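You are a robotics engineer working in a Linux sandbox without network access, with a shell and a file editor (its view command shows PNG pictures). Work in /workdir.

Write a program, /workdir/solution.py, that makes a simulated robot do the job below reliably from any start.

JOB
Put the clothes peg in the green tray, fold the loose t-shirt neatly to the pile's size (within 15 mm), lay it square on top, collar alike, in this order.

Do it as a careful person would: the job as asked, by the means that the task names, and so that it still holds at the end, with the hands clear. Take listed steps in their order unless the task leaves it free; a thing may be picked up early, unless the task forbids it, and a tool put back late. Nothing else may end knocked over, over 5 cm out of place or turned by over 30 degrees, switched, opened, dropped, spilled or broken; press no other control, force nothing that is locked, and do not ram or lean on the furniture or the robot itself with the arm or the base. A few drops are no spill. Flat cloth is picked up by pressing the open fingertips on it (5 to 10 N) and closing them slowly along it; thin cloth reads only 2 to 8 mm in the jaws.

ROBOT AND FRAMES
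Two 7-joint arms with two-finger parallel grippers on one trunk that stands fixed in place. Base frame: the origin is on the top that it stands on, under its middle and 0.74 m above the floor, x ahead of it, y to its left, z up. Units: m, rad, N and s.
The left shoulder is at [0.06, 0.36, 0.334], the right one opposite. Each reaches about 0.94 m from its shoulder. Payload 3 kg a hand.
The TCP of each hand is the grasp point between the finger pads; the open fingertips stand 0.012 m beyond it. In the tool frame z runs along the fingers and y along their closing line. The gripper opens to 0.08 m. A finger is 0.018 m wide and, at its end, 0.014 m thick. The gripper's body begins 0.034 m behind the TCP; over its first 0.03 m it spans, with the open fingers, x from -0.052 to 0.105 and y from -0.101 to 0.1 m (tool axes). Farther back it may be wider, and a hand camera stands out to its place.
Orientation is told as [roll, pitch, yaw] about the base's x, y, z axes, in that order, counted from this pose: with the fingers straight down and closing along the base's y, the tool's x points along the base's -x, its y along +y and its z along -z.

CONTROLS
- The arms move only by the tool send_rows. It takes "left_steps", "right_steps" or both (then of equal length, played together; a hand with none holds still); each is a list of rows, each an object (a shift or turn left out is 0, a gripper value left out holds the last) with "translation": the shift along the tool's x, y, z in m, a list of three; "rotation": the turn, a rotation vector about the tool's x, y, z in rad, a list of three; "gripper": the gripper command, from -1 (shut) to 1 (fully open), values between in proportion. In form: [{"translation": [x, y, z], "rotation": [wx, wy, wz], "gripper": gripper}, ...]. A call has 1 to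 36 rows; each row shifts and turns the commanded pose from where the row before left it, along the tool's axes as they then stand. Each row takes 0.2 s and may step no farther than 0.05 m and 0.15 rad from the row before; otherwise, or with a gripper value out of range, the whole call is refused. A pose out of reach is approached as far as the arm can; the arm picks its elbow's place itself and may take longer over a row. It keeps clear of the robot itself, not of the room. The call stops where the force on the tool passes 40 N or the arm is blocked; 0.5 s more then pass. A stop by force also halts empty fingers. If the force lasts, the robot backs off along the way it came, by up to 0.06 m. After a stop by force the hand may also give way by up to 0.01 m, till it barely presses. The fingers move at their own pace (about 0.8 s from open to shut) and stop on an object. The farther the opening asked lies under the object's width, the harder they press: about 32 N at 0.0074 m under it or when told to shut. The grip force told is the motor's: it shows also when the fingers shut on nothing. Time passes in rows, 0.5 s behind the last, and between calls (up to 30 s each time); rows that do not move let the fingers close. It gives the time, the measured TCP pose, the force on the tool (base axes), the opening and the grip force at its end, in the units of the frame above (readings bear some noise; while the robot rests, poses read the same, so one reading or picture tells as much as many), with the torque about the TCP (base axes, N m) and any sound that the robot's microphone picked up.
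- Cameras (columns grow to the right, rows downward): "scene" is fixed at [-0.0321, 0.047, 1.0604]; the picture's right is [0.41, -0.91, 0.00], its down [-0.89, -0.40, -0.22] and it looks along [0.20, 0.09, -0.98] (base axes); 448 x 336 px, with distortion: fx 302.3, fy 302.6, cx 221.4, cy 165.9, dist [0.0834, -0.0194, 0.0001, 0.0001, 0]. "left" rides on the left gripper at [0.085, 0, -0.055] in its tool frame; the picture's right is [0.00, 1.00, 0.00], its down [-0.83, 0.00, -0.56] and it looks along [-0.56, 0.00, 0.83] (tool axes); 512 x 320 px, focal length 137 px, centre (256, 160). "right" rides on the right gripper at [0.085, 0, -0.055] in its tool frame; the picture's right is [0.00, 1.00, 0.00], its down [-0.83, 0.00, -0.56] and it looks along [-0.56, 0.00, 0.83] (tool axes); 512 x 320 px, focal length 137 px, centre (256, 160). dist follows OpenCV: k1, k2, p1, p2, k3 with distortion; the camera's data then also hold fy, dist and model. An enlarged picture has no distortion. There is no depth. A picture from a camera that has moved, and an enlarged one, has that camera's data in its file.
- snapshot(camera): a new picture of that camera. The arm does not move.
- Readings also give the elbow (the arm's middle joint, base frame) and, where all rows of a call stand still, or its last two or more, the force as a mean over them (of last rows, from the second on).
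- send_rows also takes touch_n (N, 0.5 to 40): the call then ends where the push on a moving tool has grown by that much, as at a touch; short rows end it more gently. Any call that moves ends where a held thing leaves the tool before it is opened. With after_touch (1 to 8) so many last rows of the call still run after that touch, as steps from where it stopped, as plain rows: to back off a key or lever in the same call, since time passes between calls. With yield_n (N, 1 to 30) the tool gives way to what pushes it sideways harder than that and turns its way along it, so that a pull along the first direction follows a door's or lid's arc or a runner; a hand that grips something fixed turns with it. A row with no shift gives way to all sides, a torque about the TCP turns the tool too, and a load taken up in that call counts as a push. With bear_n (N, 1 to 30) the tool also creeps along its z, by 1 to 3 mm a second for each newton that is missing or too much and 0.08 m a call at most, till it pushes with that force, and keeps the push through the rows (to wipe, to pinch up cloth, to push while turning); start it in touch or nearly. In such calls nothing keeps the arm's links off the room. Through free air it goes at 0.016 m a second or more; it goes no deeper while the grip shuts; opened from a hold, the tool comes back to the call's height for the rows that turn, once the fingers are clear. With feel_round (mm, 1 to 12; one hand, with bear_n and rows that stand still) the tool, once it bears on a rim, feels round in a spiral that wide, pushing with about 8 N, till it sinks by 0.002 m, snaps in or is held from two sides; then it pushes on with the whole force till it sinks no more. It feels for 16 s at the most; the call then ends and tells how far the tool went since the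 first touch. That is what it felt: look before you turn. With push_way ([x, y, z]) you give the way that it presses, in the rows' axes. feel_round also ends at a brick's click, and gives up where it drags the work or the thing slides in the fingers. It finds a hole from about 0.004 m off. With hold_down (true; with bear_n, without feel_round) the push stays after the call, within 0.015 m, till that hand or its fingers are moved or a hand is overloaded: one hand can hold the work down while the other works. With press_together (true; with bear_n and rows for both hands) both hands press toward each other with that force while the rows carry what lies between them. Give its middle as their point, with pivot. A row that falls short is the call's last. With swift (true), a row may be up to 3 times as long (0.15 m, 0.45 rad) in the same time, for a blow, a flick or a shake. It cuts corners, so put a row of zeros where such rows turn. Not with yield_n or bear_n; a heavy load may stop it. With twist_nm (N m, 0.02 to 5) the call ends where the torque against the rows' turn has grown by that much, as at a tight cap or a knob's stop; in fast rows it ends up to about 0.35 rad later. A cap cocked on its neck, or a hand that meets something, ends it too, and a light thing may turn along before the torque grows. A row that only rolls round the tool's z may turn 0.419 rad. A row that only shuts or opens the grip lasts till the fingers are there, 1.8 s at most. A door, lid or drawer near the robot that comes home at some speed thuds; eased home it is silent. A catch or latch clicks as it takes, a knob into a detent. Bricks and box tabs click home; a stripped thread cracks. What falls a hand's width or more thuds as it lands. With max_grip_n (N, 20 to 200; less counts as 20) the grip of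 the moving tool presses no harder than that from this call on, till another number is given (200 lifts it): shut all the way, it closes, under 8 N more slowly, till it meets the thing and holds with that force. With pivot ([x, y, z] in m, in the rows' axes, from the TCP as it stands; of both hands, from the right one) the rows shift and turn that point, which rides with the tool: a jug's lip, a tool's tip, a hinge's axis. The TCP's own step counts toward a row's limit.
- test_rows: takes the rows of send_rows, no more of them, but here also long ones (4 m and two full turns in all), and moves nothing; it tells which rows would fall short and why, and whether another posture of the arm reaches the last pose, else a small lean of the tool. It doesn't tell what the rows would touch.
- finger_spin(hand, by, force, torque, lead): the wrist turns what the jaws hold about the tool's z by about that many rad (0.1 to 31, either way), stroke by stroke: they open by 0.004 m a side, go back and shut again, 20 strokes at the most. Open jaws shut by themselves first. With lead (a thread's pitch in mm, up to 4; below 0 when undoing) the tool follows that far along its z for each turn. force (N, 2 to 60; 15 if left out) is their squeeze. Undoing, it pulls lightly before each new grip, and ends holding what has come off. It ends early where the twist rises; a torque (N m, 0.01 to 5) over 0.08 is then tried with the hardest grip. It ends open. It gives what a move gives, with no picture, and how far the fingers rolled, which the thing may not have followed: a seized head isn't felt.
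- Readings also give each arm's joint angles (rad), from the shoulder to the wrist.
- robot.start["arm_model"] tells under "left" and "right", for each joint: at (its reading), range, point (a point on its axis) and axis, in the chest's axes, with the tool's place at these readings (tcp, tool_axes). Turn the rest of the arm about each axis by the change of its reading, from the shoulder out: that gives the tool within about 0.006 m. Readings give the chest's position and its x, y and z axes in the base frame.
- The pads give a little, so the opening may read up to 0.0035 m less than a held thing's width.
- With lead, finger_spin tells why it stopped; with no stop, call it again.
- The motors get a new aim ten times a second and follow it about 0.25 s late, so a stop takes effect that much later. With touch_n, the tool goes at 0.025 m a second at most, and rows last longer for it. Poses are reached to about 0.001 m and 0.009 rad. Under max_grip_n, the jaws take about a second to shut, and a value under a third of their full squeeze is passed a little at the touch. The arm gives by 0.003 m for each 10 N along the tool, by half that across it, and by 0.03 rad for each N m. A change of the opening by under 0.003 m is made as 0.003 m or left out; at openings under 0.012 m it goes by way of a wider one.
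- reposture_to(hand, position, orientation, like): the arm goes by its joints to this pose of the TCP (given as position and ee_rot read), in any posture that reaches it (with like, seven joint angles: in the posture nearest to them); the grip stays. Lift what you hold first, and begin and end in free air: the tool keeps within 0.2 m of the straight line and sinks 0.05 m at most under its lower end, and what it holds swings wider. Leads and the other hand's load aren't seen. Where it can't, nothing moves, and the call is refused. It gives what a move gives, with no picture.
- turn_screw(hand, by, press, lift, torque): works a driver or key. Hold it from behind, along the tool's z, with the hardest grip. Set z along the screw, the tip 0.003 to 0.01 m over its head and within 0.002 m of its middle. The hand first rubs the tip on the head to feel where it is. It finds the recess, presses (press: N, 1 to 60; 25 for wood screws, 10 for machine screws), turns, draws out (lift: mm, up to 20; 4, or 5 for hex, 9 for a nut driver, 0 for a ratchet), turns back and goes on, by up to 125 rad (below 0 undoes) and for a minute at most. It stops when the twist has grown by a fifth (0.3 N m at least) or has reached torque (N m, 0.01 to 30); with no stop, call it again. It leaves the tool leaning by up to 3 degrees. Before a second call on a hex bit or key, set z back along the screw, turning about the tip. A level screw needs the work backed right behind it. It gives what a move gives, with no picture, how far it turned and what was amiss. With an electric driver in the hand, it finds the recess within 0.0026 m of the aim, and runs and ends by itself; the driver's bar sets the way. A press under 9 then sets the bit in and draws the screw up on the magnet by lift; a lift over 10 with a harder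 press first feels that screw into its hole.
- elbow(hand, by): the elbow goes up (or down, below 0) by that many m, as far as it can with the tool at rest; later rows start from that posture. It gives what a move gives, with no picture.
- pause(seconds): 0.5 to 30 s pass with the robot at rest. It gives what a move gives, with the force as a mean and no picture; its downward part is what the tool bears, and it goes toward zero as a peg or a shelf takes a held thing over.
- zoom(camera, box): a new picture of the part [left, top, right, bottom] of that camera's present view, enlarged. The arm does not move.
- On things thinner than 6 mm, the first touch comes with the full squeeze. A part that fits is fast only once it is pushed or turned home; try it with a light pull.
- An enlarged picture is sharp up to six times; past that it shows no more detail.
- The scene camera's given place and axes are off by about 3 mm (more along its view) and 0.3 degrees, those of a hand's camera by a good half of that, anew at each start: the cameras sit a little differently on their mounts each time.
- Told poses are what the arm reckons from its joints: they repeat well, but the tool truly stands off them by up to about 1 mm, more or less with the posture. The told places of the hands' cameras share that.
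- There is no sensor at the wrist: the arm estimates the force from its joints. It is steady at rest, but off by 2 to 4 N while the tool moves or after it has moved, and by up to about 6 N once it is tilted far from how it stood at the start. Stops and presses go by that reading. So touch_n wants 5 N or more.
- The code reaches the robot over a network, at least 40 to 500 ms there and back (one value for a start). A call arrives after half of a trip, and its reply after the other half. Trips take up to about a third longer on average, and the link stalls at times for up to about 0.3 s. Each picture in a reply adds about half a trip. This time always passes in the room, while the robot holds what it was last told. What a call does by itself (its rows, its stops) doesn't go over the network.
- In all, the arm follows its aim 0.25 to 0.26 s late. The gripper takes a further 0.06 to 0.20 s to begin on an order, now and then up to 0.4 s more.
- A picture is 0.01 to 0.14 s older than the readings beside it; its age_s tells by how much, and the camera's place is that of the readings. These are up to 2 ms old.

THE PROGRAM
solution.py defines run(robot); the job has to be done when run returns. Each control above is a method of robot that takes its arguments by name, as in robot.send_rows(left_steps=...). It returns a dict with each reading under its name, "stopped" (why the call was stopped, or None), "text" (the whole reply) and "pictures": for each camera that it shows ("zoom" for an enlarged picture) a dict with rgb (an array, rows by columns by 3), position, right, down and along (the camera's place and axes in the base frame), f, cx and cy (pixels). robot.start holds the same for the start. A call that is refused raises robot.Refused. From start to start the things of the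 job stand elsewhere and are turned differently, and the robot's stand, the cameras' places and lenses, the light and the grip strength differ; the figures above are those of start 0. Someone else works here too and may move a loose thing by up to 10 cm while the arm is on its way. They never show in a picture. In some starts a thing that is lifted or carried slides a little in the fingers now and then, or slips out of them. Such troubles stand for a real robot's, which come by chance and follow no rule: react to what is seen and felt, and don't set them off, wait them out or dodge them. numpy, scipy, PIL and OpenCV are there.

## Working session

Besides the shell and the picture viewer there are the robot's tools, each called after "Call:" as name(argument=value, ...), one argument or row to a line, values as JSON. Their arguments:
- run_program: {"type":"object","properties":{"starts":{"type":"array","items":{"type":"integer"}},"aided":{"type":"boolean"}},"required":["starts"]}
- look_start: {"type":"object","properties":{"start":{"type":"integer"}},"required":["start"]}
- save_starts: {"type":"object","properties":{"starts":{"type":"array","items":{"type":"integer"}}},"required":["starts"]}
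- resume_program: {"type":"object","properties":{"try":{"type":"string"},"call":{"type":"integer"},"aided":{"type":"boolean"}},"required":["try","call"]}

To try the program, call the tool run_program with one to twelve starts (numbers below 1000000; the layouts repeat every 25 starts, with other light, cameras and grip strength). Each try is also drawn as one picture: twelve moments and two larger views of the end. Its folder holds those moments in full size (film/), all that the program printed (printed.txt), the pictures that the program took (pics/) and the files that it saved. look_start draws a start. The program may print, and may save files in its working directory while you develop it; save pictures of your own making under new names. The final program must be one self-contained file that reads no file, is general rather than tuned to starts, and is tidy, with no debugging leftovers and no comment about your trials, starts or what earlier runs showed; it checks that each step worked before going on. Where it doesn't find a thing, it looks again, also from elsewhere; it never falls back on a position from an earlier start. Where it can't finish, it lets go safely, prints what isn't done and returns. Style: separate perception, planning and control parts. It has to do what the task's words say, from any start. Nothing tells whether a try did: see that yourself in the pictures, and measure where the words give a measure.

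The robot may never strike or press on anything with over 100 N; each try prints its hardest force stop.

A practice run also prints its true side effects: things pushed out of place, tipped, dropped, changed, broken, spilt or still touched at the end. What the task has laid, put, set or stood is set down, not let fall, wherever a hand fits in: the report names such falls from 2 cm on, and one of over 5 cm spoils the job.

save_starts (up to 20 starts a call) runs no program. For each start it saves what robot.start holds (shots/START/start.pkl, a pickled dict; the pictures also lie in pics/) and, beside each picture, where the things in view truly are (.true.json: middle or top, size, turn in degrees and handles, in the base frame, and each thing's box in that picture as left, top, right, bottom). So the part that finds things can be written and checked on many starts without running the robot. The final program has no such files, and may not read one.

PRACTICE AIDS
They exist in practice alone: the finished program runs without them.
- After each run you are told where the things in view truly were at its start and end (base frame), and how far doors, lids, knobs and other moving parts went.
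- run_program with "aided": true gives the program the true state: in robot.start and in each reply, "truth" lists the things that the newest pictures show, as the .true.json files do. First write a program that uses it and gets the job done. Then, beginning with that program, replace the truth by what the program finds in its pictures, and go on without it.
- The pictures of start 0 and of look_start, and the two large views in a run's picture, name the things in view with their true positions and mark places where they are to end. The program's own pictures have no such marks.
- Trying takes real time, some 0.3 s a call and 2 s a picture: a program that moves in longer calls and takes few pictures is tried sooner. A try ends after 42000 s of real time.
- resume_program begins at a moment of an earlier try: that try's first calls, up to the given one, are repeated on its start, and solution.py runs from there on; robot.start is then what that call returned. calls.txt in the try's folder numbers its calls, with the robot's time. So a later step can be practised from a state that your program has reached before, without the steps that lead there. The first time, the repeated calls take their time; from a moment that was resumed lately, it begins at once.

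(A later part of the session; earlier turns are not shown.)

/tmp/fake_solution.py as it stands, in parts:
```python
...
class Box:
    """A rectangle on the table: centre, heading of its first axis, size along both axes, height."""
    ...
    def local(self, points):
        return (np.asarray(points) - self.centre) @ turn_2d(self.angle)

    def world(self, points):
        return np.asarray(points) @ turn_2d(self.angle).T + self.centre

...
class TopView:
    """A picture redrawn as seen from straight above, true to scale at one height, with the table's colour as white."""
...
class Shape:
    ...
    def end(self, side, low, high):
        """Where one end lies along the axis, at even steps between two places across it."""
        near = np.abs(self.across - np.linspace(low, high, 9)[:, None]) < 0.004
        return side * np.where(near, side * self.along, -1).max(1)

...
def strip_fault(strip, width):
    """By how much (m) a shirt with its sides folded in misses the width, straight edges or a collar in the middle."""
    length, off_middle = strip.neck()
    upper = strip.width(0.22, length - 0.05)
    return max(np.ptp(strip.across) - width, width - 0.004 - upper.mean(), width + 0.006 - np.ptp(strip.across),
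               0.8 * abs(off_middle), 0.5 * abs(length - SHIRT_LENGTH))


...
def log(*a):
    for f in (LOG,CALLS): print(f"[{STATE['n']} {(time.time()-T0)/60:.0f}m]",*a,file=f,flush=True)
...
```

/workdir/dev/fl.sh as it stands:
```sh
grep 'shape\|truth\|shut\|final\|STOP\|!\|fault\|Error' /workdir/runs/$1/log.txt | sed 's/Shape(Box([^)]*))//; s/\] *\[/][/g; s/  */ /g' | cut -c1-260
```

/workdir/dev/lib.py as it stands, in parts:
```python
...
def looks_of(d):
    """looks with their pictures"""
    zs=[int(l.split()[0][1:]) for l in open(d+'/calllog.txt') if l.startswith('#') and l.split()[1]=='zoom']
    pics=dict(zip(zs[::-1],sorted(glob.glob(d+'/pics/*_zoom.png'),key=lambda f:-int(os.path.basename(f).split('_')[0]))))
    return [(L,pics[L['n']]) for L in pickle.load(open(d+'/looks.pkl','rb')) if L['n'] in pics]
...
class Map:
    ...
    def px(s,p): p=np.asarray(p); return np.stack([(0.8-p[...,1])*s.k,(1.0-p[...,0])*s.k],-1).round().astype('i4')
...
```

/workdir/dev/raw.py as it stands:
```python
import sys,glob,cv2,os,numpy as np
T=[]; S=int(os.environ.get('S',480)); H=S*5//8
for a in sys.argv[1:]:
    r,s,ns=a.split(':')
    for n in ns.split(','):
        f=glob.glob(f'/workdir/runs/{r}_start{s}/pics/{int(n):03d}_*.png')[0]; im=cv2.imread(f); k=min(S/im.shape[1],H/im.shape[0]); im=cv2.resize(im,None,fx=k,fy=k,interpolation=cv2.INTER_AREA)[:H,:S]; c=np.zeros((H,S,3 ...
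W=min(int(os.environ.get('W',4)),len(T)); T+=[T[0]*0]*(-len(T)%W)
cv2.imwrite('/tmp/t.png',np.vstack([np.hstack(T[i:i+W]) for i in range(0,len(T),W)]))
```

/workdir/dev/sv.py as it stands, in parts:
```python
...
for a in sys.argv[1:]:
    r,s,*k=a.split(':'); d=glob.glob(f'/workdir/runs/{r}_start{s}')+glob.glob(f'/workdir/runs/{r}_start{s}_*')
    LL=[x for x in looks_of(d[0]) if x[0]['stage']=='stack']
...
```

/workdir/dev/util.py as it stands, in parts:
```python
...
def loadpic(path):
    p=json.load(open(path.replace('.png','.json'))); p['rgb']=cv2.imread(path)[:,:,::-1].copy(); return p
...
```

```bash
cd /workdir; sed -n 400,621p src/50_plan.py
```

```text
                    ([hem_move(*hem_corners(frame, side), inward, frame, side, RUMPLED_LENGTH)], self.LANDING)]

        return self.rehearsed(swap_places, steps_at)

    def spreading(self):
        def steps_at(frame, side):
            grips = {hand: path[0] for hand, path in paths_of([bar_in(frame, 0.2, side * 0.2, PINCH_HEIGHT)]).items()}
            return [([spread_move(grips, SPREAD_SPAN, frame, side)], self.LANDING),
                    ([hem_move(*hem_corners(frame, side), direction(frame.angle), frame, side)], self.START)]

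        return self.rehearsed(spread_places, steps_at)


def handover_place(room, cloth):
    """A free place on the table that both hands reach."""
    spots = area_points(WORK_AREA, 0.02)
    margins = [room.ease(hand, spots) - 0.1 for hand in HANDS] + [
        gap - 0.1 for gap in (-room.table.gap(spots), room.fixed_gap(spots), room.pile.gap(spots), 0.03 - cloth.depth(spots))]
    return Box(spots[np.argmax(np.min(margins, 0))], 0.0, PEG_SIZE)


def peg_moves(planner, peg, tray):
    """Takes the peg across its middle and sets it down along the tray, leaning no more than the room demands."""
    options = []
    for hand, roll, pitch, turn, skew in itertools.product(HANDS, (0, 0.2, -0.2), np.linspace(-0.6, 0.6, 7),
                                                           np.add.outer((0, math.pi), (0, 0.3, -0.3, 0.55, -0.55)).ravel(),
                                                           (0, 0.4, -0.4)):
        z = 0.0145 + tip_rise(pitch) + 0.03 * abs(roll)
        sweep = wrap(heading(tray.centre - SHOULDER[hand]) - heading(peg.centre - SHOULDER[hand]))
        yaw = peg.angle + turn
        end = yaw + sweep + wrap(tray.angle + skew - yaw - sweep, math.pi)
        path = [pose(peg.centre, z, yaw, pitch, roll), pose(peg.centre, 0.13, yaw, pitch, roll),
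                pose(tray.centre, 0.2, end, pitch, roll), pose(tray.centre, z + 0.006, end, pitch, roll)]
        options.append((hand, path, 0.03 * abs(roll) + 0.012 * (abs(pitch) + abs(wrap(turn, math.pi)) + abs(skew))))
    worth = np.concatenate([np.minimum(planner.standing_spare({hand: [o[1][::3] for o in options if o[0] == hand]}).min(-1), 0.02)
                            for hand in HANDS]) - [o[2] for o in options]
    return (Move({options[i][0]: options[i][1]}, [RIGID, LOW, LOW, (0.1, 0.15, 0.1)], step=0.045, release=0.028,
                 twist=0.0, either_way=False) for i in np.argsort(-worth))


# ================================================================ planning: sliding the pile

MOST_SLANT, MOST_CURVE, FINGER_REACH, PUSH_LEAN = 0.5, 6.0, 0.003, 0.4


def arc_places(starts, ends, count):
    """Even steps of a slide round one fixed centre from one place (x, y, angle) to another: centres and angles."""
    starts, change, shares = starts[..., None, :], (ends - starts)[..., None, :], np.linspace(0, 1, count)
    shift, turn = change[..., :2], change[..., 2]
    chord = dist(shift, 0) * shares * np.sinc(shares * turn / (2 * math.pi)) / np.sinc(turn / (2 * math.pi))
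    way = direction(heading(shift) + (shares - 1) * turn / 2)
    return starts[..., :2] + chord[..., None] * way, starts[..., 2] + shares * turn


def pile_gap(room, centres, angles, cloth):
    """Room (m) round the pile at many places; cloth is the outline of the loose shirt."""
    outlines = [cut(thing.corners()[[0, 1, 2, 3, 0]], [5] * 4) for thing in (room.tray, *room.others)]
    points = np.vstack([*SHOULDER.values(), POST_FOOT, *outlines, cloth[::1 + len(cloth) // 40]])
    radii, way = np.r_[BASE_RADIUS, BASE_RADIUS, POST_RADIUS, np.zeros(len(points) - 3)], direction(angles)
    over = [np.abs(axis @ points.T - (axis * centres).sum(-1, keepdims=True)) - size / 2
            for axis, size in zip((way, left_of(way)), room.pile.size)]
    gaps = np.hypot(*np.maximum(over, 0)) + np.minimum(np.maximum(*over), 0) - radii
    return np.minimum(gaps.min(-1), -room.table.gap(centres) - 0.085)


def parking_place(room, cloth):
    """Where the pile leaves enough room to spread and fold the shirt, as near its home as can be."""
    home, scores = room.pile_home, []
    spots = area_points(Box(home.centre, room.table.angle, (0.599, 0.279)), 0.02)
    in_reach = np.max([room.ease(hand, spots) for hand in HANDS], 0) > 0.02
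    spots = np.vstack([room.pile.centre, spots[in_reach & (pile_gap(room, spots, home.angle, cloth) > 0.015)]])
    for places_for, edge in ((flat_places, SHIRT_EDGE), (spread_places, SPREAD_EDGE)):
        by_side = []
        for places in (places_for(room, side, False) for side in (1, -1)):
            places.keep(np.argsort(-places.least)[:200])
            cover = np.stack([places.at(*point) for point in covered_by(edge)], 1)
            by_side.append([np.minimum(places.least, moved(home, s).gap(cover).min(1) - 0.012).max() for s in spots])
        scores.append(np.max(by_side, 0))
    effort = 0.02 * dist(spots, home.centre) + 0.004 * (dist(spots, room.pile.centre) > 0)
    return moved(home, spots[np.argmax(np.minimum(scores, 0.03).T @ [1, 0.5] - effort)])


def stacking_place(package, pile):
    """The pile in line before the fold of the folded shirt."""
    return moved(pile, package.at(-0.04 - pile.size[0] / 2, 0), package.frame.angle)


class Sliding:
    """Finds a way of few strokes by which one hand at a time slides the pile to a goal, past the other things."""

    def __init__(self, planner, goal, tolerance, cloth=np.empty((0, 2))):
        self.planner, self.room, self.goal, self.cloth = planner, planner.room, goal, cloth
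        self.tolerance = np.array(tolerance)[[0, 0, 1]]
        ends, random = np.array([self.place(goal), self.place(self.room.pile)]), np.random.default_rng(0)
        places = ends[0] + random.random((3000, 1)) ** 1.5 * (ends[1] - ends[0]) + random.normal(0, (0.08, 0.08, 0.35), (3000, 3))
        misses = np.array([m for m in itertools.product((0, -0.4, 0.4, -0.8, 0.8), repeat=3) if math.hypot(*m[:2]) < 0.85])
        free = places[pile_gap(self.room, places[:, :2], places[:, 2], cloth) > 0][:450]
        self.places = np.vstack([ends[0] + misses * self.tolerance, free])
        self.at_end = np.r_[misses ** 2 @ [3, 3, 2], np.full(len(free), np.inf)]
        self.costs = np.array([self.stroke_costs(start) for start in self.places])

    def place(self, pile):
        return np.r_[pile.centre, self.goal.angle + wrap(pile.angle - self.goal.angle)]

    def miss(self):
        """How far the pile is from the goal, as a share of what is allowed."""
        off = (self.place(self.room.pile) - self.place(self.goal)) / self.tolerance
        return max(dist(off[:2], 0), abs(off[2]))

    def stroke_costs(self, start):
        """The effort and risk of a stroke from one place to each of the others."""
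        costs, possible = np.full(len(self.places), np.inf), self.possible(start, self.places)
        ends = self.places[possible]
        gaps = pile_gap(self.room, *arc_places(start, ends, 7), self.cloth)
        gap = gaps[:, 1:].min(1) - np.minimum(gaps[:, 0], 0)
        poses = self.hand_poses(start, ends)
        wrists = poses[..., :2] + 0.2 * poses[..., 4:5] * direction(poses[..., 5])
        ease = np.max([np.minimum(self.room.ease(hand, wrists), dist(wrists, SHOULDER[hand]) - self.NEAREST).min(1)
                       for hand in HANDS], 0)
        risk = 80 * np.maximum(0.02 - np.minimum(gap, ease + 0.01), 0) + self.risk(start, ends)
        costs[possible] = np.where((gap > -0.005) & (ease > -0.03), 1 + 3 * dist(ends[:, :2], start[:2]) + risk, np.inf)
        return costs

    def moves_in_reach(self, start, end):
        return (move for move in self.moves(start, end) if self.planner.standing_spare(move.paths).min() > -0.003)

    def way(self, first_costs):
        """The places on the best way from the pile to the goal, by their numbers."""
        to_go = self.at_end
        for _ in range(7):
            to_go = np.minimum(self.at_end, (self.costs + to_go).min(1))
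        if np.isinf(first_costs + to_go).all():
            raise NoRoom("there is no way for the pile")
        stops = [np.argmin(first_costs + to_go)]
        while to_go[stops[-1]] < self.at_end[stops[-1]]:
            stops.append(np.argmin(self.costs[stops[-1]] + to_go))
        return stops

    def next_stroke(self):
        """Where the next stroke takes the pile, the hand's route and the idle arm's posture."""
        pile, start = self.room.pile, self.place(self.room.pile)
        first_costs = self.stroke_costs(start)
        self.room.pile = Box(pile.centre, pile.angle, pile.size)
        try:
            for _ in range(300):
                stops = self.way(first_costs)
                end = self.places[stops[0]]
                hard = [leg for leg in zip(stops, stops[1:]) if not any(self.moves_in_reach(*self.places[list(leg)]))]
                if hard:
                    self.costs[tuple(zip(*hard))] = np.inf
                    continue
                with contextlib.suppress(NoRoom):
                    return moved(pile, end[:2], end[2]), *self.planner.choose(self.moves_in_reach(start, end), most=4)[1:]
                first_costs[stops[0]] = np.inf
        finally:
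            self.room.pile = pile
        raise NoRoom("there is no way for the pile")


class Dragging(Sliding):
    """Strokes with the open fingertips on top of the bare pile. They creep on it, so they go farther than it does."""

    NEAREST = 0.2

    def possible(self, start, ends):
        return (dist(ends[..., :2], start[:2]) < 0.2) & (np.abs(ends[..., 2] - start[2]) < 0.8)

    def risk(self, start, ends):
        return 0.5 * (ends[..., 2] - start[2]) ** 2

    def hand_poses(self, start, ends):
        centres, angles = arc_places(start, ends, 4)
        shift = centres[..., -1:, :] - start[:2]
        touch = centres + np.linspace(-0.1, 0.02, 4)[:, None] * shift + np.linspace(0, 0.003, 4)[:, None] * unit(shift)
        return poses_of(touch, PILE_HEIGHT + 0.008, 1.3 * (angles - angles.mean(-1, keepdims=True)))

    def moves(self, start, end):
        path = self.hand_poses(start, end)
        middle = path[:, :2].mean(0)
        hands = sorted(HANDS, key=lambda hand: abs(dist(middle, SHOULDER[hand]) - 0.5))
        return [Move({hand: path + [0, 0, 0, 0, lean, heading(middle - SHOULDER[hand])]}, [RIGID] * 4, twist=0.5,
                     either_way=False) for lean in (0.0, 0.3, 0.5, 0.7) for hand in hands]


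class Pushing(Sliding):
    """Strokes with the open fingers against a side of the pile; the hand leans back to clear what lies on it."""

    NEAREST = 0.275

    def pushed_side(self, start, ends):
        """The side that is pushed: its heading from the pile's, its depth, half its width, and how far to the left of its
        middle the push has to act. Then how near the stroke comes to what friction allows, 1 being the most."""
        shift, turn = ends[..., :2] - start[:2], ends[..., 2] - start[2]
        own = wrap(heading(shift) - start[2] - turn / 2)
        quarter = np.round(own / (math.pi / 2)).astype(int)
        depth, half = self.room.pile.size[[quarter % 2, 1 - quarter % 2]] / 2
        slant, curve = own - quarter * math.pi / 2, turn / np.maximum(dist(shift, 0), 1e-6)
        offset = -depth * (0.7 * np.tan(slant) + 0.9 * depth * curve)
        strain = np.abs([slant / MOST_SLANT, curve / MOST_CURVE, offset / (half - 0.04)]).max(0)
        return quarter * math.pi / 2, depth, half, offset, strain

    def possible(self, start, ends):
        strain = self.pushed_side(start, ends)[-1]
        return (dist(ends[:, :2], start[:2]) < 0.3) & (np.abs(ends[:, 2] - start[2]) < 1.0) & (strain < 1)

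    def risk(self, start, ends):
        finger_gap = self.room.fixed_gap(self.hand_poses(start, ends)[..., :2]).min(-1)
        shortness = np.maximum(1 - dist(ends[:, :2], start[:2]) / 0.09, 0)
        return 2.5 * self.pushed_side(start, ends)[-1] ** 4 + 1.5 * shortness + np.where(finger_gap > 0.055, 0, np.inf)

    def hand_poses(self, start, ends):
        side, depth, half, offset, _ = (np.asarray(value)[..., None] for value in self.pushed_side(start, ends))
        centres, angles = arc_places(start, ends, 5)
        steps, back = [0, 0, 1, 2, 3, 4, 4], depth + FINGER_REACH + np.array([0.04, 0, 0, 0, 0, 0, 0.025])
        way, offset = direction(angles[..., steps] + side), np.clip(offset, 0.065 - half, half - 0.065)
        touch = centres[..., steps, :] - back[..., None] * way + offset[..., None] * left_of(way)
        return poses_of(touch, 0.018, angles[..., steps] + side + math.pi, PUSH_LEAN)

    def moves(self, start, end):
        return [Move({hand: self.hand_poses(start, end)}, [(0.0, 0.05, 0.0)] * 7, twist=0.0, either_way=False)
                for hand in sorted(HANDS, key=lambda hand: dist(SHOULDER[hand], end[:2]))]
```

```bash
cd /workdir; cat src/60_control.py
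```

```text
# ================================================================ control

CLEAR_HEIGHT = 0.2


class Hands:
    """Moves the two arms; every move is rehearsed first and checked afterwards."""

    def __init__(self, robot, planner):
        self.robot, self.planner, self.reading = robot, planner, robot.start
        self.told_shut = dict.fromkeys(HANDS, False)

    def call(self, control, **arguments):
        reply = getattr(self.robot, control)(**arguments)
        if "left_position" in reply:
            self.reading = reply
        return reply

    def send(self, rows, **options):
        for hand in rows:
            if "gripper" in rows[hand][-1]:
                self.told_shut[hand] = rows[hand][-1]["gripper"] == -1
        return self.call("send_rows", **{hand + "_steps": rows[hand] for hand in rows}, **options)

    def joints(self, hands=HANDS):
        return {hand: np.array(self.reading[hand + "_joint angles"]) for hand in hands}

    def pose(self, hand):
        now = np.r_[self.reading[hand + "_position"], self.reading[hand + "_ee_rot"]]
        now[:3] += lean_shift(tool_axes(now[3:]))
        now[5] = self.planner.arms[hand].yaw_of(self.joints()[hand], now[5])
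        return now

    def opening(self, hand):
        return self.reading[hand + "_gripper_width"]

    def force(self, hand):
        return np.array(self.reading[hand + "_force"])

    def holds(self, hand):
        return self.told_shut[hand] and self.opening(hand) > 0.0007

    def play(self, paths, step=0.045, opening=None, **options):
        """Sends rows through the waypoints. Returns whether the hands got to the last one."""
        paths = {hand: np.vstack([self.pose(hand), path]) for hand, path in paths.items()}
        counts, rows = steps_needed(paths.values(), step, 0.105), {}
        grip = {} if opening is None else {"gripper": 2 * opening / FULL_OPENING - 1}
        tracks = {hand: cut(path, counts) for hand, path in paths.items()}
        for hand, track in tracks.items():
            axes = tool_axes(track[:, 3:])
            shifts = np.einsum("nji,nj->ni", axes[:-1], np.diff(track[:, :3] - lean_shift(axes), axis=0))
            turns = Rotation.from_matrix(axes[:-1].swapaxes(1, 2) @ axes[1:]).as_rotvec()
            rows[hand] = [{"translation": s.tolist(), "rotation": t.tolist(), **grip} for s, t in zip(shifts, turns)]
        for first in range(0, counts.sum(), 36):
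            last = min(first + 36, counts.sum())
            reply = self.send({hand: rows[hand][first:last] for hand in rows}, **options)
            if reply["stopped"] or any(dist(self.pose(hand)[:3], tracks[hand][last, :3]) > 0.012 for hand in rows):
                return False
        return True

    def move(self, paths, slack, least=-0.02, **options):
        """Like play, after bending the hands' angles so that the arms stay clear."""
        paths = {hand: [self.pose(hand), *path] for hand, path in paths.items()}
        route, spare = self.planner.route(self.joints(), paths, [RIGID, *slack])
        if spare < least:
            raise NoRoom("there is no room for the arms to make a move")
        return self.play({hand: path[1:] for hand, path in route.items()}, **options)

    def set_opening(self, hands, opening):
        self.send(dict.fromkeys(hands, [{"gripper": 2 * opening / FULL_OPENING - 1}]))

    def reposture(self, hand, posture):
        goal = self.planner.arms[hand].pose_at(posture)
        tcp = goal[:3] - lean_shift(tool_axes(goal[3:]))
        try:
            self.call("reposture_to", hand=hand, position=tcp.tolist(), orientation=wrap(goal[3:]).tolist(),
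                      like=posture.tolist())
        except self.robot.Refused:
            return False
        return np.abs(self.joints()[hand] - posture).max() < 0.5 and dist(self.pose(hand)[:3], goal[:3]) < 0.02

    def swing(self, hand, posture):
        """Takes one arm to a posture by its joints or, where the robot finds that too narrow, by rows along that way."""
        if self.reposture(hand, posture):
            return True
        path = self.planner.swing_path(hand, self.joints()[hand], posture)
        track = cut(np.array([[self.pose(hand), *path]]), [2] * len(path))
        spare = self.planner.rehearse(self.joints(), {hand: track})[0]
        return (spare - np.minimum(spare[0] - 0.004, 0)).min() > -0.008 and self.play({hand: path})

    def go_to(self, goals):
        """Brings the arms into the given postures through free air; draws them back first where no way is free."""
        barred, leasts = [], [0.0, -0.004, -0.012, -0.02]
        while leasts and len(barred) < 16:
            swings = self.planner.transit(self.joints(), goals, barred, leasts[0])
            if swings is None:
                del leasts[0]
                for hand in goals:
                    self.draw_back(hand, max(self.pose(hand)[2], 0.28), 0.09)
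                continue
            for hand, posture in swings:
                before = self.joints()
                if not self.swing(hand, posture):
                    barred.append((hand, before, posture))
                    break
            else:
                return
        raise NoRoom("the arms found no free way")

    def draw_back(self, hand, height, wanted):
        path = self.planner.way_out(self.joints(), hand, self.pose(hand), height, wanted)
        path = path[dist(path, self.pose(hand)) > 0.005]
        if len(path):
            self.play({hand: path})

    def rise(self, hands=HANDS):
        for hand in hands:
            if self.pose(hand)[2] < CLEAR_HEIGHT - 0.03:
                self.draw_back(hand, CLEAR_HEIGHT, COMFORT)

    def picture(self, hand, spot, radius):
        """A sharp picture of a round part of the table from where the hand is."""
        wide = self.call("snapshot", camera=hand)["pictures"][hand]
        box = window(wide, spot, radius)
        return self.call("zoom", camera=hand, box=box)["pictures"]["zoom"] if box else wide

    def look(self, spot, radius, holder=None, highest=0.48):
        """Brings a free hand over a spot, the other one out of the way unless it is the holder, and takes a picture."""
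        free = [hand for hand in HANDS if hand != holder]
        staying = self.joints([holder] if holder else [])
        hand, posture = self.planner.viewpoint(spot, min(0.03 + 1.45 * radius, highest), free, staying)
        self.rise(free)
        self.go_to({**{other: self.planner.park(other, spot, posture[None]) for other in free if other != hand}, hand: posture})
        return self.picture(hand, spot, radius)

    def hover(self, route, idle):
        """Brings the hands to the first waypoints of a route and the idle arms to their postures."""
        self.rise(list(route) + [hand for hand in idle if not self.holds(hand)])
        free = {hand: posture for hand, posture in idle.items() if not self.holds(hand)}
        self.go_to({**free, **{hand: self.planner.arms[hand].posture(path[0]) for hand, path in route.items()}})
        for hand, path in route.items():
            path[:, 5] += 2 * math.pi * round((self.pose(hand)[5] - path[0, 5]) / (2 * math.pi))

    def descend(self, route, opening, **options):
        """Goes down from the start of a route to where it takes hold. Returns whether the hands got there."""
        return (self.play({hand: [path[1]] for hand, path in route.items()}, opening=opening)
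                and self.play({hand: [path[2]] for hand, path in route.items()}, step=0.015, **options))

    def shut(self, sweeps, thickness=0.0):
        """Closes the fingers slowly while each hand goes that far along their line.

        Returns the hands that hold nothing, or nothing of that thickness."""
        grips = np.linspace(2 * max(map(self.opening, sweeps)) / FULL_OPENING - 1, -1, 5)[1:]
        rows = {hand: [{"translation": [0, sweep / len(grips), 1e-4], "gripper": grip} for grip in grips] + [{"gripper": -1}]
                for hand, sweep in sweeps.items()}
        if self.send(rows)["stopped"]:
            self.set_opening(sweeps, 0)
        return [hand for hand in sweeps if not self.holds(hand) or self.opening(hand) < thickness]

    def pinch(self, route, move):
        """Presses the open fingertips on the cloth where a route takes hold and closes them along it.

        A hand that has caught too little tries again, a little farther in."""
        starts = {hand: move.pinch_start(path[2]) for hand, path in route.items()}
        if not self.descend({hand: [*path[:2], starts[hand][0]] for hand, path in route.items()}, BITE):
            raise Trouble("the fingers did not get down to the shirt")
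        thin = self.shut({hand: sweep for hand, (_, sweep) in starts.items()}, move.thickness)
        for again in (1, 2):
            if thin:
                goals = {hand: starts[hand][0] + again * np.r_[0.003 * move.inward, -0.0005, 0, 0, 0] for hand in thin}
                self.set_opening(thin, 0.016)
                self.play({hand: [raised(self.pose(hand), goal[2] + 0.025)] for hand, goal in goals.items()})
                self.play({hand: [raised(goal, goal[2] + 0.025)] * 2 + [goal] for hand, goal in goals.items()}, 0.013, BITE)
                thin = self.shut({hand: starts[hand][1] for hand in thin})
        if thin:
            raise Trouble("the fingers got no hold of the shirt")

    def carry(self, paths, step):
        if not self.play(paths, step=step) or not all(self.holds(hand) for hand in paths):
            raise Trouble("what was carried did not get to its place")

    def let_go(self, move, route):
        """Opens a little, slides the fingers off what they held and lifts them to the route's last waypoints."""
        self.set_opening(list(route), move.release)
        if move.wipe.any():
            self.play({hand: [path[-2]] for hand, path in route.items()}, step=0.015)
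        self.play({hand: [raised(self.pose(hand), self.pose(hand)[2] + 0.04), path[-1]] for hand, path in route.items()})

    def take(self, moves, **choice):
        """Takes hold of the cloth for one of the moves. Returns that move and its route."""
        move, route, idle = self.planner.choose(moves, **choice)
        empty = {hand: path for hand, path in route.items() if not self.holds(hand)}
        self.hover(empty, idle)
        self.pinch(empty, move)
        return move, route

    def refit(self, move, route=None):
        """The route of a move whose hold has been taken, fitted to how the arms really stand."""
        paths, slack = move.in_full()
        paths = {hand: np.vstack([self.pose(hand), path[3:]]) for hand, path in (route or paths).items()}
        fits = []
        for freedom in (0.3, 0.5, 0.7) if route else (1.0, 1.0, 1.0):
            if all(spare < 0.002 for _, spare in fits):
                fits.append(self.planner.route(self.joints(), paths, freedom * np.array([RIGID, *slack[3:]])))
        route, spare = max(fits, key=lambda fit: fit[1])
        if spare < -0.02:
            raise NoRoom("there is no room for the arms to make a move")
        return {hand: path[1:] for hand, path in route.items()}

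    def lay(self, move, route=None):
        """Goes on with a move whose hold has been taken, and lets go."""
        route = self.refit(move, route)
        self.carry({hand: path[:-2 - move.landing] for hand, path in route.items()}, move.step)
        if move.landing:
            self.call("pause", seconds=move.rest)
            self.carry({hand: path[-2 - move.landing:-2] for hand, path in route.items()}, move.step)
        self.let_go(move, route)

    def handle(self, moves, **choice):
        """Makes one of the moves with the cloth from taking hold to letting go. Returns that move."""
        move, route = self.take(moves, **choice)
        self.lay(move, route)
        return move

    def drag(self, route, idle):
        """Bears down lightly with the open fingertips and slides what lies under them."""
        self.hover(route, idle)
        (hand, path), = route.items()
        self.descend(route, 0.075, touch_n=5)
        now = self.pose(hand)
        down = -tool_axes(now[3:])[2]
        self.play({hand: [raised(stop, now[2]) for stop in path[3:-2]]}, step=0.012, bear_n=4, push_way=down.tolist())
        self.rise()

    def push(self, route, idle):
        """Lowers the open fingers beside a thing and slides it before them."""
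        self.hover(route, idle)
        if self.descend(route, 0.065, touch_n=12):
            self.play({hand: path[3:-2] for hand, path in route.items()}, step=0.02)
        self.rise()

    def set_down(self, spot):
        """Lowers whatever the hands still hold, near a spot if it hangs high, then opens and lifts them."""
        high = [hand for hand in HANDS if self.holds(hand) and self.pose(hand)[2] > 0.06]
        for hand in HANDS:
            if hand not in high:
                self.set_opening([hand], 0.035)
                self.rise([hand])
        try:
            if len(high) == 1 and self.pose(high[0])[2] > 0.16:
                hand, now = high[0], self.pose(high[0])
                path = np.array([pose(spot, now[2], now[5]), pose(spot, 0.1, now[5])])
                self.go_to({OTHER[hand]: self.planner.park(OTHER[hand], spot, self.planner.arms[hand].easy_posture(path))})
                self.move({hand: path}, [ALOFT, ALOFT])
            if high:
                self.move({hand: [pose(self.pose(hand)[:2], self.planner.room.level(self.pose(hand)[:2]) + 0.035,
                                       self.pose(hand)[5])] for hand in high}, [LEANING])
        except NoRoom:
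            pass
        if high:
            self.set_opening(high, 0.035)
        self.rise()
```

```bash
cd /workdir/runs; awk '/^\[157 /,/^\[185 /' 060_start100/calllog.txt | grep -v TRUTH | sed 's/J=.*//; s/  */ /g' | cut -c1-210 | tail -n +7 | head -70; echo ======; awk '/^\[364 /,/^\[380 /' 060_start104/calllog.txt | grep -v TRUTH | sed 's/J=.*//; s/  */ /g' | cut -c1-210 | tail -n +7| head -40
```

```text
 route choose arms@1/8:-0.001 l.limit@4/8:0.004
 route choose arms@2/8:0.002 l.pile@2/8:0.003
 route choose r.pile@2/8:0.003 arms@1/8:0.005
 route choose arms@2/8:0.004
 route choose arms@2/8:0.004 r.pile@2/8:0.005
 route choose l.pile@2/8:0.007
[157 31m] choose [-0.001, 0.002, 0.003, 0.004, 0.004, 0.007] 8 {'left': ([0.531, 0.197], [0.265, -0.137]), 'right': ([0.417, 0.298], [0.141, -0.048])}
#158 reposture_to left cpu 7.9 real 7.3s t=320.5
 left p=[0.5949, 0.4335, 0.3002] rot=[-0.002, -0.003, -2.222] F=[-1.5, -0.7, 0.5] w=0.0201 g=0.0 
#159 reposture_to right cpu 0.0 real 2.7s t=324.2
 right p=[0.3874, 0.3282, 0.1283] rot=[0.11, -0.222, 3.042] F=[-1.3, -0.2, 0.0] w=0.0196 g=0.0 
#160 reposture_to left cpu 0.0 real 1.6s t=326.5
 left p=[0.5687, 0.167, 0.1273] rot=[0.204, -0.342, 2.547] F=[0.4, 1.6, 0.7] w=0.0201 g=0.0 
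#161 send_rows 4 cpu 0.0 real 1.1s t=328.1
 left p=[0.533, 0.1945, 0.0539] rot=[0.002, -0.264, 2.473] F=[0.1, -0.6, 0.6] w=0.0321 g=0.1 
 right p=[0.4156, 0.2977, 0.0547] rot=[-0.004, 0.101, 2.894] F=[-1.6, 1.3, -1.7] w=0.0316 g=0.0 
#162 send_rows 3 cpu 0.0 real 8.5s t=329.3
 left p=[0.5439, 0.2091, 0.0172] rot=[0.002, -0.099, 2.464] F=[1.3, 0.6, 5.4] w=0.0319 g=0.1 
 right p=[0.4193, 0.3148, 0.0174] rot=[0.003, 0.251, 2.88] F=[-1.9, 2.1, 2.5] w=0.0318 g=0.4 
#163 send_rows 5 cpu 0.0 real 21.1s t=330.9
 left p=[0.5342, 0.1975, 0.0171] rot=[-0.004, -0.096, 2.468] F=[3.2, 2.9, 6.0] w=0.0 g=16.6 
 right p=[0.415, 0.3004, 0.017] rot=[0.0, 0.255, 2.878] F=[0.1, 3.0, 3.1] w=0.0025 g=27.7 
[163 32m] shut {'left': '0/6N', 'right': '25/3N'}
#164 send_rows 1 cpu 0.0 real 23.2s t=332.9
 left p=[0.5344, 0.1977, 0.0181] rot=[-0.004, -0.096, 2.468] F=[0.8, 2.1, 0.5] w=0.0159 g=0.0 
#165 send_rows 1 cpu 0.0 real 10.6s t=333.8
 left p=[0.5319, 0.1973, 0.0351] rot=[-0.004, -0.096, 2.468] F=[0.4, 0.0, 0.9] w=0.0161 g=0.0 
#166 send_rows 4 cpu 0.0 real 15.8s t=335.2
 left p=[0.5419, 0.2058, 0.017] rot=[0.007, -0.098, 2.458] F=[-0.6, 2.6, 5.8] w=0.0319 g=0.1 
#167 send_rows 5 cpu 0.0 real 21.1s t=336.8
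 left p=[0.5328, 0.1937, 0.0169] rot=[0.001, -0.094, 2.458] F=[2.5, 4.0, 8.6] w=0.0015 g=28.2 
[167 33m] shut {'left': '15/9N'}
 route refit arms@1/6:0.008
#168 send_rows 20 cpu 0.7 real 22.3s t=338.6
[168 33m] STOPPED send_rows stopped in row 3 (left hand): the held thing left the tool; the commanded pose is now the measured one
 left p=[0.5076, 0.1641, 0.0592] rot=[0.096, -0.179, 2.468] F=[0.3, 0.4, 1.2] w=0.0 g=21.5 
 right p=[0.3881, 0.2647, 0.0603] rot=[-0.054, 0.317, 2.894] F=[-0.1, 1.6, -2.5] w=0.0025 g=28.0 
 TEXT stopped in row 3 (left hand): the held thing left the tool; the commanded pose is now the measured one
[168 33m] > set_down [0.323 0.157]
#169 send_rows 1 cpu 0.0 real 11.3s t=339.9
 left p=[0.5078, 0.164, 0.0593] rot=[0.096, -0.179, 2.468] F=[0.1, 0.3, 1.4] w=0.0349 g=0.1 
#170 send_rows 4 cpu 0.0 real 13.3s t=341.3
 left p=[0.5075, 0.1635, 0.2012] rot=[0.094, -0.177, 2.468] F=[0.7, 0.8, 1.2] w=0.0349 g=0.1 
#171 send_rows 4 cpu 0.0 real 13.3s t=342.7
 right p=[0.3917, 0.2651, 0.035] rot=[-0.004, 0.002, 2.889] F=[-0.3, 1.2, 0.5] w=0.0025 g=27.6 
#172 send_rows 1 cpu 0.0 real 10.6s t=343.9
 right p=[0.3919, 0.2649, 0.035] rot=[-0.003, 0.002, 2.897] F=[0.7, 0.7, 0.0] w=0.0354 g=0.0 
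#173 send_rows 5 cpu 0.0 real 10.7s t=345.6
 right p=[0.3432, 0.3147, 0.1997] rot=[-0.002, 0.004, 2.897] F=[-1.7, 0.6, -0.8] w=0.0355 g=0.1 
#174 reposture_to left cpu 0.1 real 1.8s t=347.9
 left p=[0.4641, 0.6293, 0.2995] rot=[0.002, -0.002, -1.794] F=[0.1, 0.2, 0.3] w=0.0349 g=0.0 
#175 reposture_to right cpu 0.0 real 2.6s t=351.3
 right p=[0.446, -0.5233, 0.2995] rot=[0.0, -0.002, -0.402] F=[-0.5, 1.7, -0.5] w=0.0355 g=0.0 
#176 reposture_to left cpu 0.0 real 2.9s t=355.3
 left p=[0.3047, -0.0304, 0.3193] rot=[0.002, 0.248, -1.009] F=[0.7, -1.2, 1.1] w=0.0349 g=0.0 
#177 snapshot left cpu 0.0 real 0.5s t=None
#178 zoom left cpu 0.0 real 0.4s t=None
[178 34m] cloth Cloth([0.357 0.104],area 0.070,print False,whole False) hem None
#179 reposture_to left cpu 0.1 real 1.7s t=357.8
 left p=[0.39, 0.0756, 0.3776] rot=[0.002, 0.25, -0.712] F=[0.0, -1.1, 1.0] w=0.0349 g=0.1 
#180 snapshot left cpu 0.0 real 0.6s t=None
#181 zoom left cpu 0.0 real 0.5s t=None
[181 34m] cloth Cloth([0.362 0.111],area 0.073,print False,whole True) hem None
[181 34m] ! fold_and_stack a fold could not be made
[181 34m] > set_down [0.323 0.157]
#182 send_rows 1 cpu 0.1 real 0.7s t=359.1
 left p=[0.3899, 0.0755, 0.3775] rot=[0.002, 0.25, -0.712] F=[0.1, -0.5, 1.0] w=0.0349 g=0.2 
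#183 send_rows 1 cpu 0.0 real 0.6s t=359.9
 right p=[0.4467, -0.5236, 0.2998] rot=[0.0, 0.0, -0.4] F=[-0.1, 1.2, 0.0] w=0.0355 g=0.0 
#184 reposture_to left cpu 0.0 real 0.8s t=360.9
======
 right p=[0.3609, -0.2434, 0.1266] rot=[0.385, 0.508, 2.752] F=[1.7, 2.2, -1.7] w=0.0204 g=0.1 
#366 reposture_to left cpu 0.0 real 2.8s t=751.2
 left p=[0.5696, -0.1205, 0.127] rot=[-0.321, -0.305, -2.761] F=[0.1, -2.0, -1.1] w=0.0201 g=0.1 
#367 send_rows 6 cpu 0.0 real 1.6s t=753.2
 left p=[0.5285, -0.1427, 0.0547] rot=[0.002, -0.317, -2.768] F=[-1.0, -1.6, -0.3] w=0.032 g=0.1 
 right p=[0.3998, -0.2222, 0.0528] rot=[0.0, 0.363, 3.11] F=[1.0, 2.4, -2.5] w=0.0323 g=0.2 
#368 send_rows 3 cpu 0.0 real 16.3s t=755.1
 left p=[0.5328, -0.1598, 0.0168] rot=[0.0, -0.181, -2.808] F=[0.0, 0.2, 3.1] w=0.0323 g=0.2 
 right p=[0.4013, -0.2387, 0.0176] rot=[-0.004, 0.282, -3.131] F=[0.5, 2.4, 2.8] w=0.0316 g=0.0 
#369 send_rows 5 cpu 0.0 real 24.1s t=756.8
 left p=[0.5274, -0.1447, 0.017] rot=[0.003, -0.18, -2.81] F=[-1.2, -2.5, 3.7] w=0.0014 g=0.1 
 right p=[0.4013, -0.2232, 0.0176] rot=[-0.005, 0.282, -3.131] F=[0.9, -0.4, 4.1] w=0.0031 g=3.1 
[369 90m] shut {'left': '14/4N', 'right': '31/4N'}
#370 send_rows 20 cpu 0.3 real 76.8s t=762.0
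 left p=[0.3234, 0.1984, 0.0297] rot=[-0.228, -0.251, -2.738] F=[0.4, -3.0, -1.8] w=0.0 g=21.9 
 right p=[0.186, 0.1336, 0.0267] rot=[0.061, 0.445, 3.124] F=[-0.8, 2.6, -2.3] w=0.0017 g=28.6 
[370 91m] > set_down [ 0.403 -0.097]
#371 send_rows 1 cpu 0.0 real 20.9s t=763.2
 left p=[0.3233, 0.1984, 0.0294] rot=[-0.228, -0.249, -2.738] F=[0.4, -3.3, -1.8] w=0.035 g=0.1 
#372 send_rows 5 cpu 0.0 real 29.2s t=765.1
 left p=[0.3225, 0.199, 0.1995] rot=[-0.227, -0.247, -2.738] F=[0.8, -1.4, -1.3] w=0.035 g=0.0 
#373 send_rows 1 cpu 0.0 real 15.9s t=766.4
 right p=[0.1858, 0.1338, 0.0267] rot=[0.061, 0.445, 3.124] F=[-0.8, 2.6, -2.7] w=0.0347 g=0.1 
#374 send_rows 5 cpu 0.0 real 15.4s t=768.1
 right p=[0.1849, 0.1331, 0.1989] rot=[0.058, 0.443, 3.124] F=[-0.6, 0.6, -2.7] w=0.0347 g=0.1 
#375 reposture_to left cpu 0.1 real 7.8s t=772.0
 left p=[0.3916, 0.2203, 0.6003] rot=[-0.002, 0.0, -0.398] F=[-0.8, -0.6, -1.9] w=0.035 g=0.1 
[375 93m] reposture_to REFUSED it found no way there; nothing moved
#376 send_rows 24 cpu 0.0 real 4.1s t=777.7
 right p=[0.3235, 0.1187, 0.3157] rot=[-0.011, 0.251, 1.114] F=[0.5, 1.6, -1.1] w=0.0347 g=0.0 
 TEXT right hand out of reach, approached as far as the arm can: row 24 (row 24: the arm would meet the other arm; short by 0.005 m and 0.052 rad)
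#377 snapshot right cpu 0.0 real 0.6s t=None
#378 zoom right cpu 0.0 real 0.5s t=None
[378 93m] cloth Cloth([0.288 0.071],area 0.040,print False,whole True) hem None
[378 93m] ! fold_and_stack a fold could not be made
[378 93m] > set_down [ 0.403 -0.097]
#379 send_rows 1 cpu 0.1 real 0.8s t=779.2
 left p=[0.3917, 0.2201, 0.6001] rot=[0.0, 0.0, -0.4] F=[-0.8, -0.7, -1.7] w=0.035 g=0.1 
#380 send_rows 1 cpu 0.0 real 0.7s t=780.1
 right p=[0.3234, 0.1188, 0.3159] rot=[-0.011, 0.251, 1.114] F=[0.6, 1.6, -1.1] w=0.0347 g=0.1 
```

```bash
cd /workdir/dev; cat lib.py | head -70; cat rv.sh; for s in 100 101 102 103 104 105 106 107 108 109 110 111; do echo -n "$s: "; awk '/strip_fault/{f=1} /package_fault|! fold/{if(f)print $0; f=0} f&&/shut/{print}' ../runs/060_start$s/log.txt | sed 's/\[[0-9]* [0-9]*m\]//; s/shut//; s/[{}'"'"']//g' | tr '\n' ' '; echo; done
```

```text
import sys,time,glob,os; sys.path.insert(0,'/workdir/dev')
exec(''.join(open(f).read() for f in sorted(glob.glob('/workdir/src/[1-7]0_*.py'))))
from util import topview,loadpic,grid,pickle,json
from truthroom import truth_room
np.set_printoptions(precision=3,suppress=True,linewidth=200)
def true_room(n):
    r=truth_room(n); a=heading(r['along'])
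    table=Box(r['along']*(r['s0']+r['s1'])/2+r['back']*(r['front_t']+r['back_t']+0.015)/2,a,(r['s1']-r['s0'],r['back_t']+0.015-r['front_t']))
    return Room(table,Box(r['pile']['centre'][:2],math.radians(r['pile']['yaw']+90),(0.229,0.189),0.042),Box(r['tray']['centre'][:2],math.radians(r['tray']['yaw']),(0.13,0.10),0.028),[Box(r['sign'],a,(0.21,0.117),0.134)])
def load_arms(n):
    m=pickle.load(open(f'/workdir/shots/{n%25}/start.pkl','rb'))['arm_model']
    return {h:Arm(h,m[h],np.array([0,0,0.334])) for h in HANDS}
def room_of(L):
    b={k:Box(**v) for k,v in L['boxes'].items()}; room=Room(b['table'],b['pile_home'],b['tray'],[Box(**v) for v in L['others']]); room.pile=b['pile']; return room
def looks_of(d):
    """looks with their pictures"""
    zs=[int(l.split()[0][1:]) for l in open(d+'/calllog.txt') if l.startswith('#') and l.split()[1]=='zoom']
    pics=dict(zip(zs[::-1],sorted(glob.glob(d+'/pics/*_zoom.png'),key=lambda f:-int(os.path.basename(f).split('_')[0]))))
    return [(L,pics[L['n']]) for L in pickle.load(open(d+'/looks.pkl','rb')) if L['n'] in pics]
def tile(L,f,half=0.33,N=220,mark=None,centre=None,text=''):
    p=loadpic(f); c=find_cloth(p,L['spot'],room_of(L),L['z']); cx,cy=centre if centre is not None else c.centre; res=2*half/N
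    im=np.ascontiguousarray(topview(p,cx-half,cx+half,cy-half,cy+half,res,L['z'])[:N,:N,::-1]); px=lambda q:(int((cy+half-q[1])/res),int((cx+half-q[0])/res))
    t=L['truth']
    if t:
        for q,col in zip(t['own_corners']+[t['neck']],[(255,0,0)]*2+[(0,160,0)]*2+[(255,0,255)]): cv2.circle(im,px(q),3,col,-1)
    if mark: mark(im,px,c)
    cv2.putText(im,f"{f.split('start')[1].split('/')[0]}:{L['n']} {text}",(2,12),0,0.45,(0,0,0),1); return im
class Map:
    def __init__(s,room,text,k=280):
        s.k=k; s.im=np.full((int(1.15*k),int(1.6*k),3),120,'u1'); s.poly(room.table.corners(),(235,235,235),True)
        for b,c in [(room.pile_home,(0,120,255)),(room.tray,(0,160,0))]+[(o,(60,60,60)) for o in room.others]: s.poly(b.corners(),c)
        s.dot(room.pile_home.world([0.1,0]),0.01,(0,120,255))
        for p,r in [(POST_FOOT,POST_RADIUS)]+[(b,BASE_RADIUS) for b in SHOULDER.values()]: s.dot(p,r,(0,0,0))
        cv2.putText(s.im,text,(3,15),0,0.5,(0,0,255),1)
    def px(s,p): p=np.asarray(p); return np.stack([(0.8-p[...,1])*s.k,(1.0-p[...,0])*s.k],-1).round().astype('i4')
    def poly(s,p,c,fill=False): cv2.fillPoly(s.im,[s.px(p)],c) if fill else cv2.polylines(s.im,[s.px(p)],True,c,1)
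    def dot(s,p,r,c): cv2.circle(s.im,tuple(map(int,s.px(p))),max(1,int(r*s.k)),c,-1)
    def shirt(s,f,c,E=None): E=SHIRT_EDGE[:8] if E is None else E; s.poly(f.world(np.r_[E,E[::-1]*[1,-1]]),c)
exec('def why'+open('/workdir/dev/hooks.py').read().split('def why')[1].split('def _r(')[0])
def parked_room(n):
    room=true_room(n); room.pile=parking_place(room,np.empty((0,2))); return room
def tell(P,move,part=slice(None)):
    paths,slack=move.in_full(); r,sp=P.route({},{h:p[part] for h,p in paths.items()},slack[part],move.twist); return f'{sp:.3f} '+why(P,{},r)
cd /workdir/dev; r=$1; s=$2; python3 sv.py $r:$s:-1; cp /tmp/t.png /tmp/t1.png
n=$(ls ../runs/${r}_start$s/pics/*zoom.png | sed 's/.*\///; s/_.*//' | sed -n "${3:-2}p" | tr '\n' ',')$(ls ../runs/${r}_start$s/pics/*.png | sed 's/.*\///' | grep -B1 right | grep -A1 left | grep 'left\|right' | sed 's/_.*//' | tail -2 | paste -sd,)
W=4 S=512 python3 raw.py $r:$s:$n; python3 -c "
import cv2,numpy as np
cv2.imwrite('/tmp/t.png',np.hstack([cv2.imread('/tmp/t.png'),cv2.imread('/tmp/t1.png')]))"
100:   left: 0/6N, right: 25/3N   left: 15/9N  ! fold_and_stack a fold could not be made   left: 13/8N, right: 21/2N  < package_fault 0.013 
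101:   left: 40/2N, right: 15/7N  < package_fault 0.023 
102:   left: 39/8N, right: 39/2N  < package_fault 0.010 
103:   left: 33/8N, right: 19/4N  < package_fault 0.005 
104:   left: 24/5N, right: 34/7N  < package_fault 0.009   left: 14/4N, right: 31/4N  ! fold_and_stack a fold could not be made 
105:   left: 26/6N, right: 21/7N  < package_fault 0.006 
106:   left: 30/8N, right: 20/5N  < package_fault 0.014 
107:   left: 23/7N, right: 50/4N  < package_fault 0.008 
108:   left: 21/6N, right: 29/6N  < package_fault 0.005 
109:   left: 19/3N, right: 25/4N  < package_fault 0.013 
110:   left: 29/9N, right: 30/-2N  < package_fault 0.006 
111:   left: 0/5N, right: 25/7N   left: 0/9N   left: 22/9N  < package_fault 0.005 
```

```bash
cd /workdir/dev; cat > pv.py <<'E'
# strips (with shoulder grips) and packages of a run, in the strip's frame
from lib import *
import re
T=[]; step=0.001
for a in sys.argv[1:]:
    r,s=a.split(':'); d=glob.glob(f'/workdir/runs/{r}_start{s}')[0]; log=open(d+'/log.txt').read(); LL={L['n']:(L,f) for L,f in looks_of(d) if L['stage']!='stack'}
    for m in re.finditer(r'\[(\d+) \d+m\] shape Shape\(Box\(\[(.*?)\],(-?\d+).*\n.*\n?.*strip_fault.*\n(?:.*choose .*? (\{.*\}))?',log):
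        n=int(m[1]); fr=Box([float(x) for x in m[2].split()],math.radians(int(m[3])),(0,0)); later=[k for k in LL if k>n]
        if not m[4] or not later: continue
        ims=[]
        for k,c,h in ((n,0.37,0.18),(min(later),0.1,0.28)):
            L,f=LL[k]; area=Box(fr.world([c,0]),fr.angle,(h,0.26)); v=TopView(loadpic(f),area,0.012,step)
            im=np.ascontiguousarray(np.clip(v.tint*190,0,255).astype('u1')[::-1,::-1,::-1]); px=lambda q:(int((0.13-area.local(q)[1])/step),int((h/2-area.local(q)[0])/step))
            if k==n:
                for hand,(g,e) in eval(m[4]).items(): cv2.circle(im,px(g),4,(255,0,0) if hand=='left' else (0,0,255),1)
                sh=re.findall(r"'(l|r)\w+': '(\d+)/",log[m.end():].split('cloth')[0]); cv2.putText(im,f"{s} "+' '.join(a+b for a,b in sh),(2,12),0,0.45,(0,0,0),1)
            ims.append(im[:int(h*1000),:256])
        T.append(np.vstack(ims))
W=min(int(os.environ.get('W',7)),len(T)); T+=[T[0]*0]*(-len(T)%W)
cv2.imwrite('/tmp/t.png',np.vstack([np.hstack(T[i:i+W]) for i in range(0,len(T),W)]))
E
python3 pv.py $(for s in 100 101 102 103 104 105 106 107 108 109 110 111; do echo 060:$s; done)
```

```text
(no output)
```

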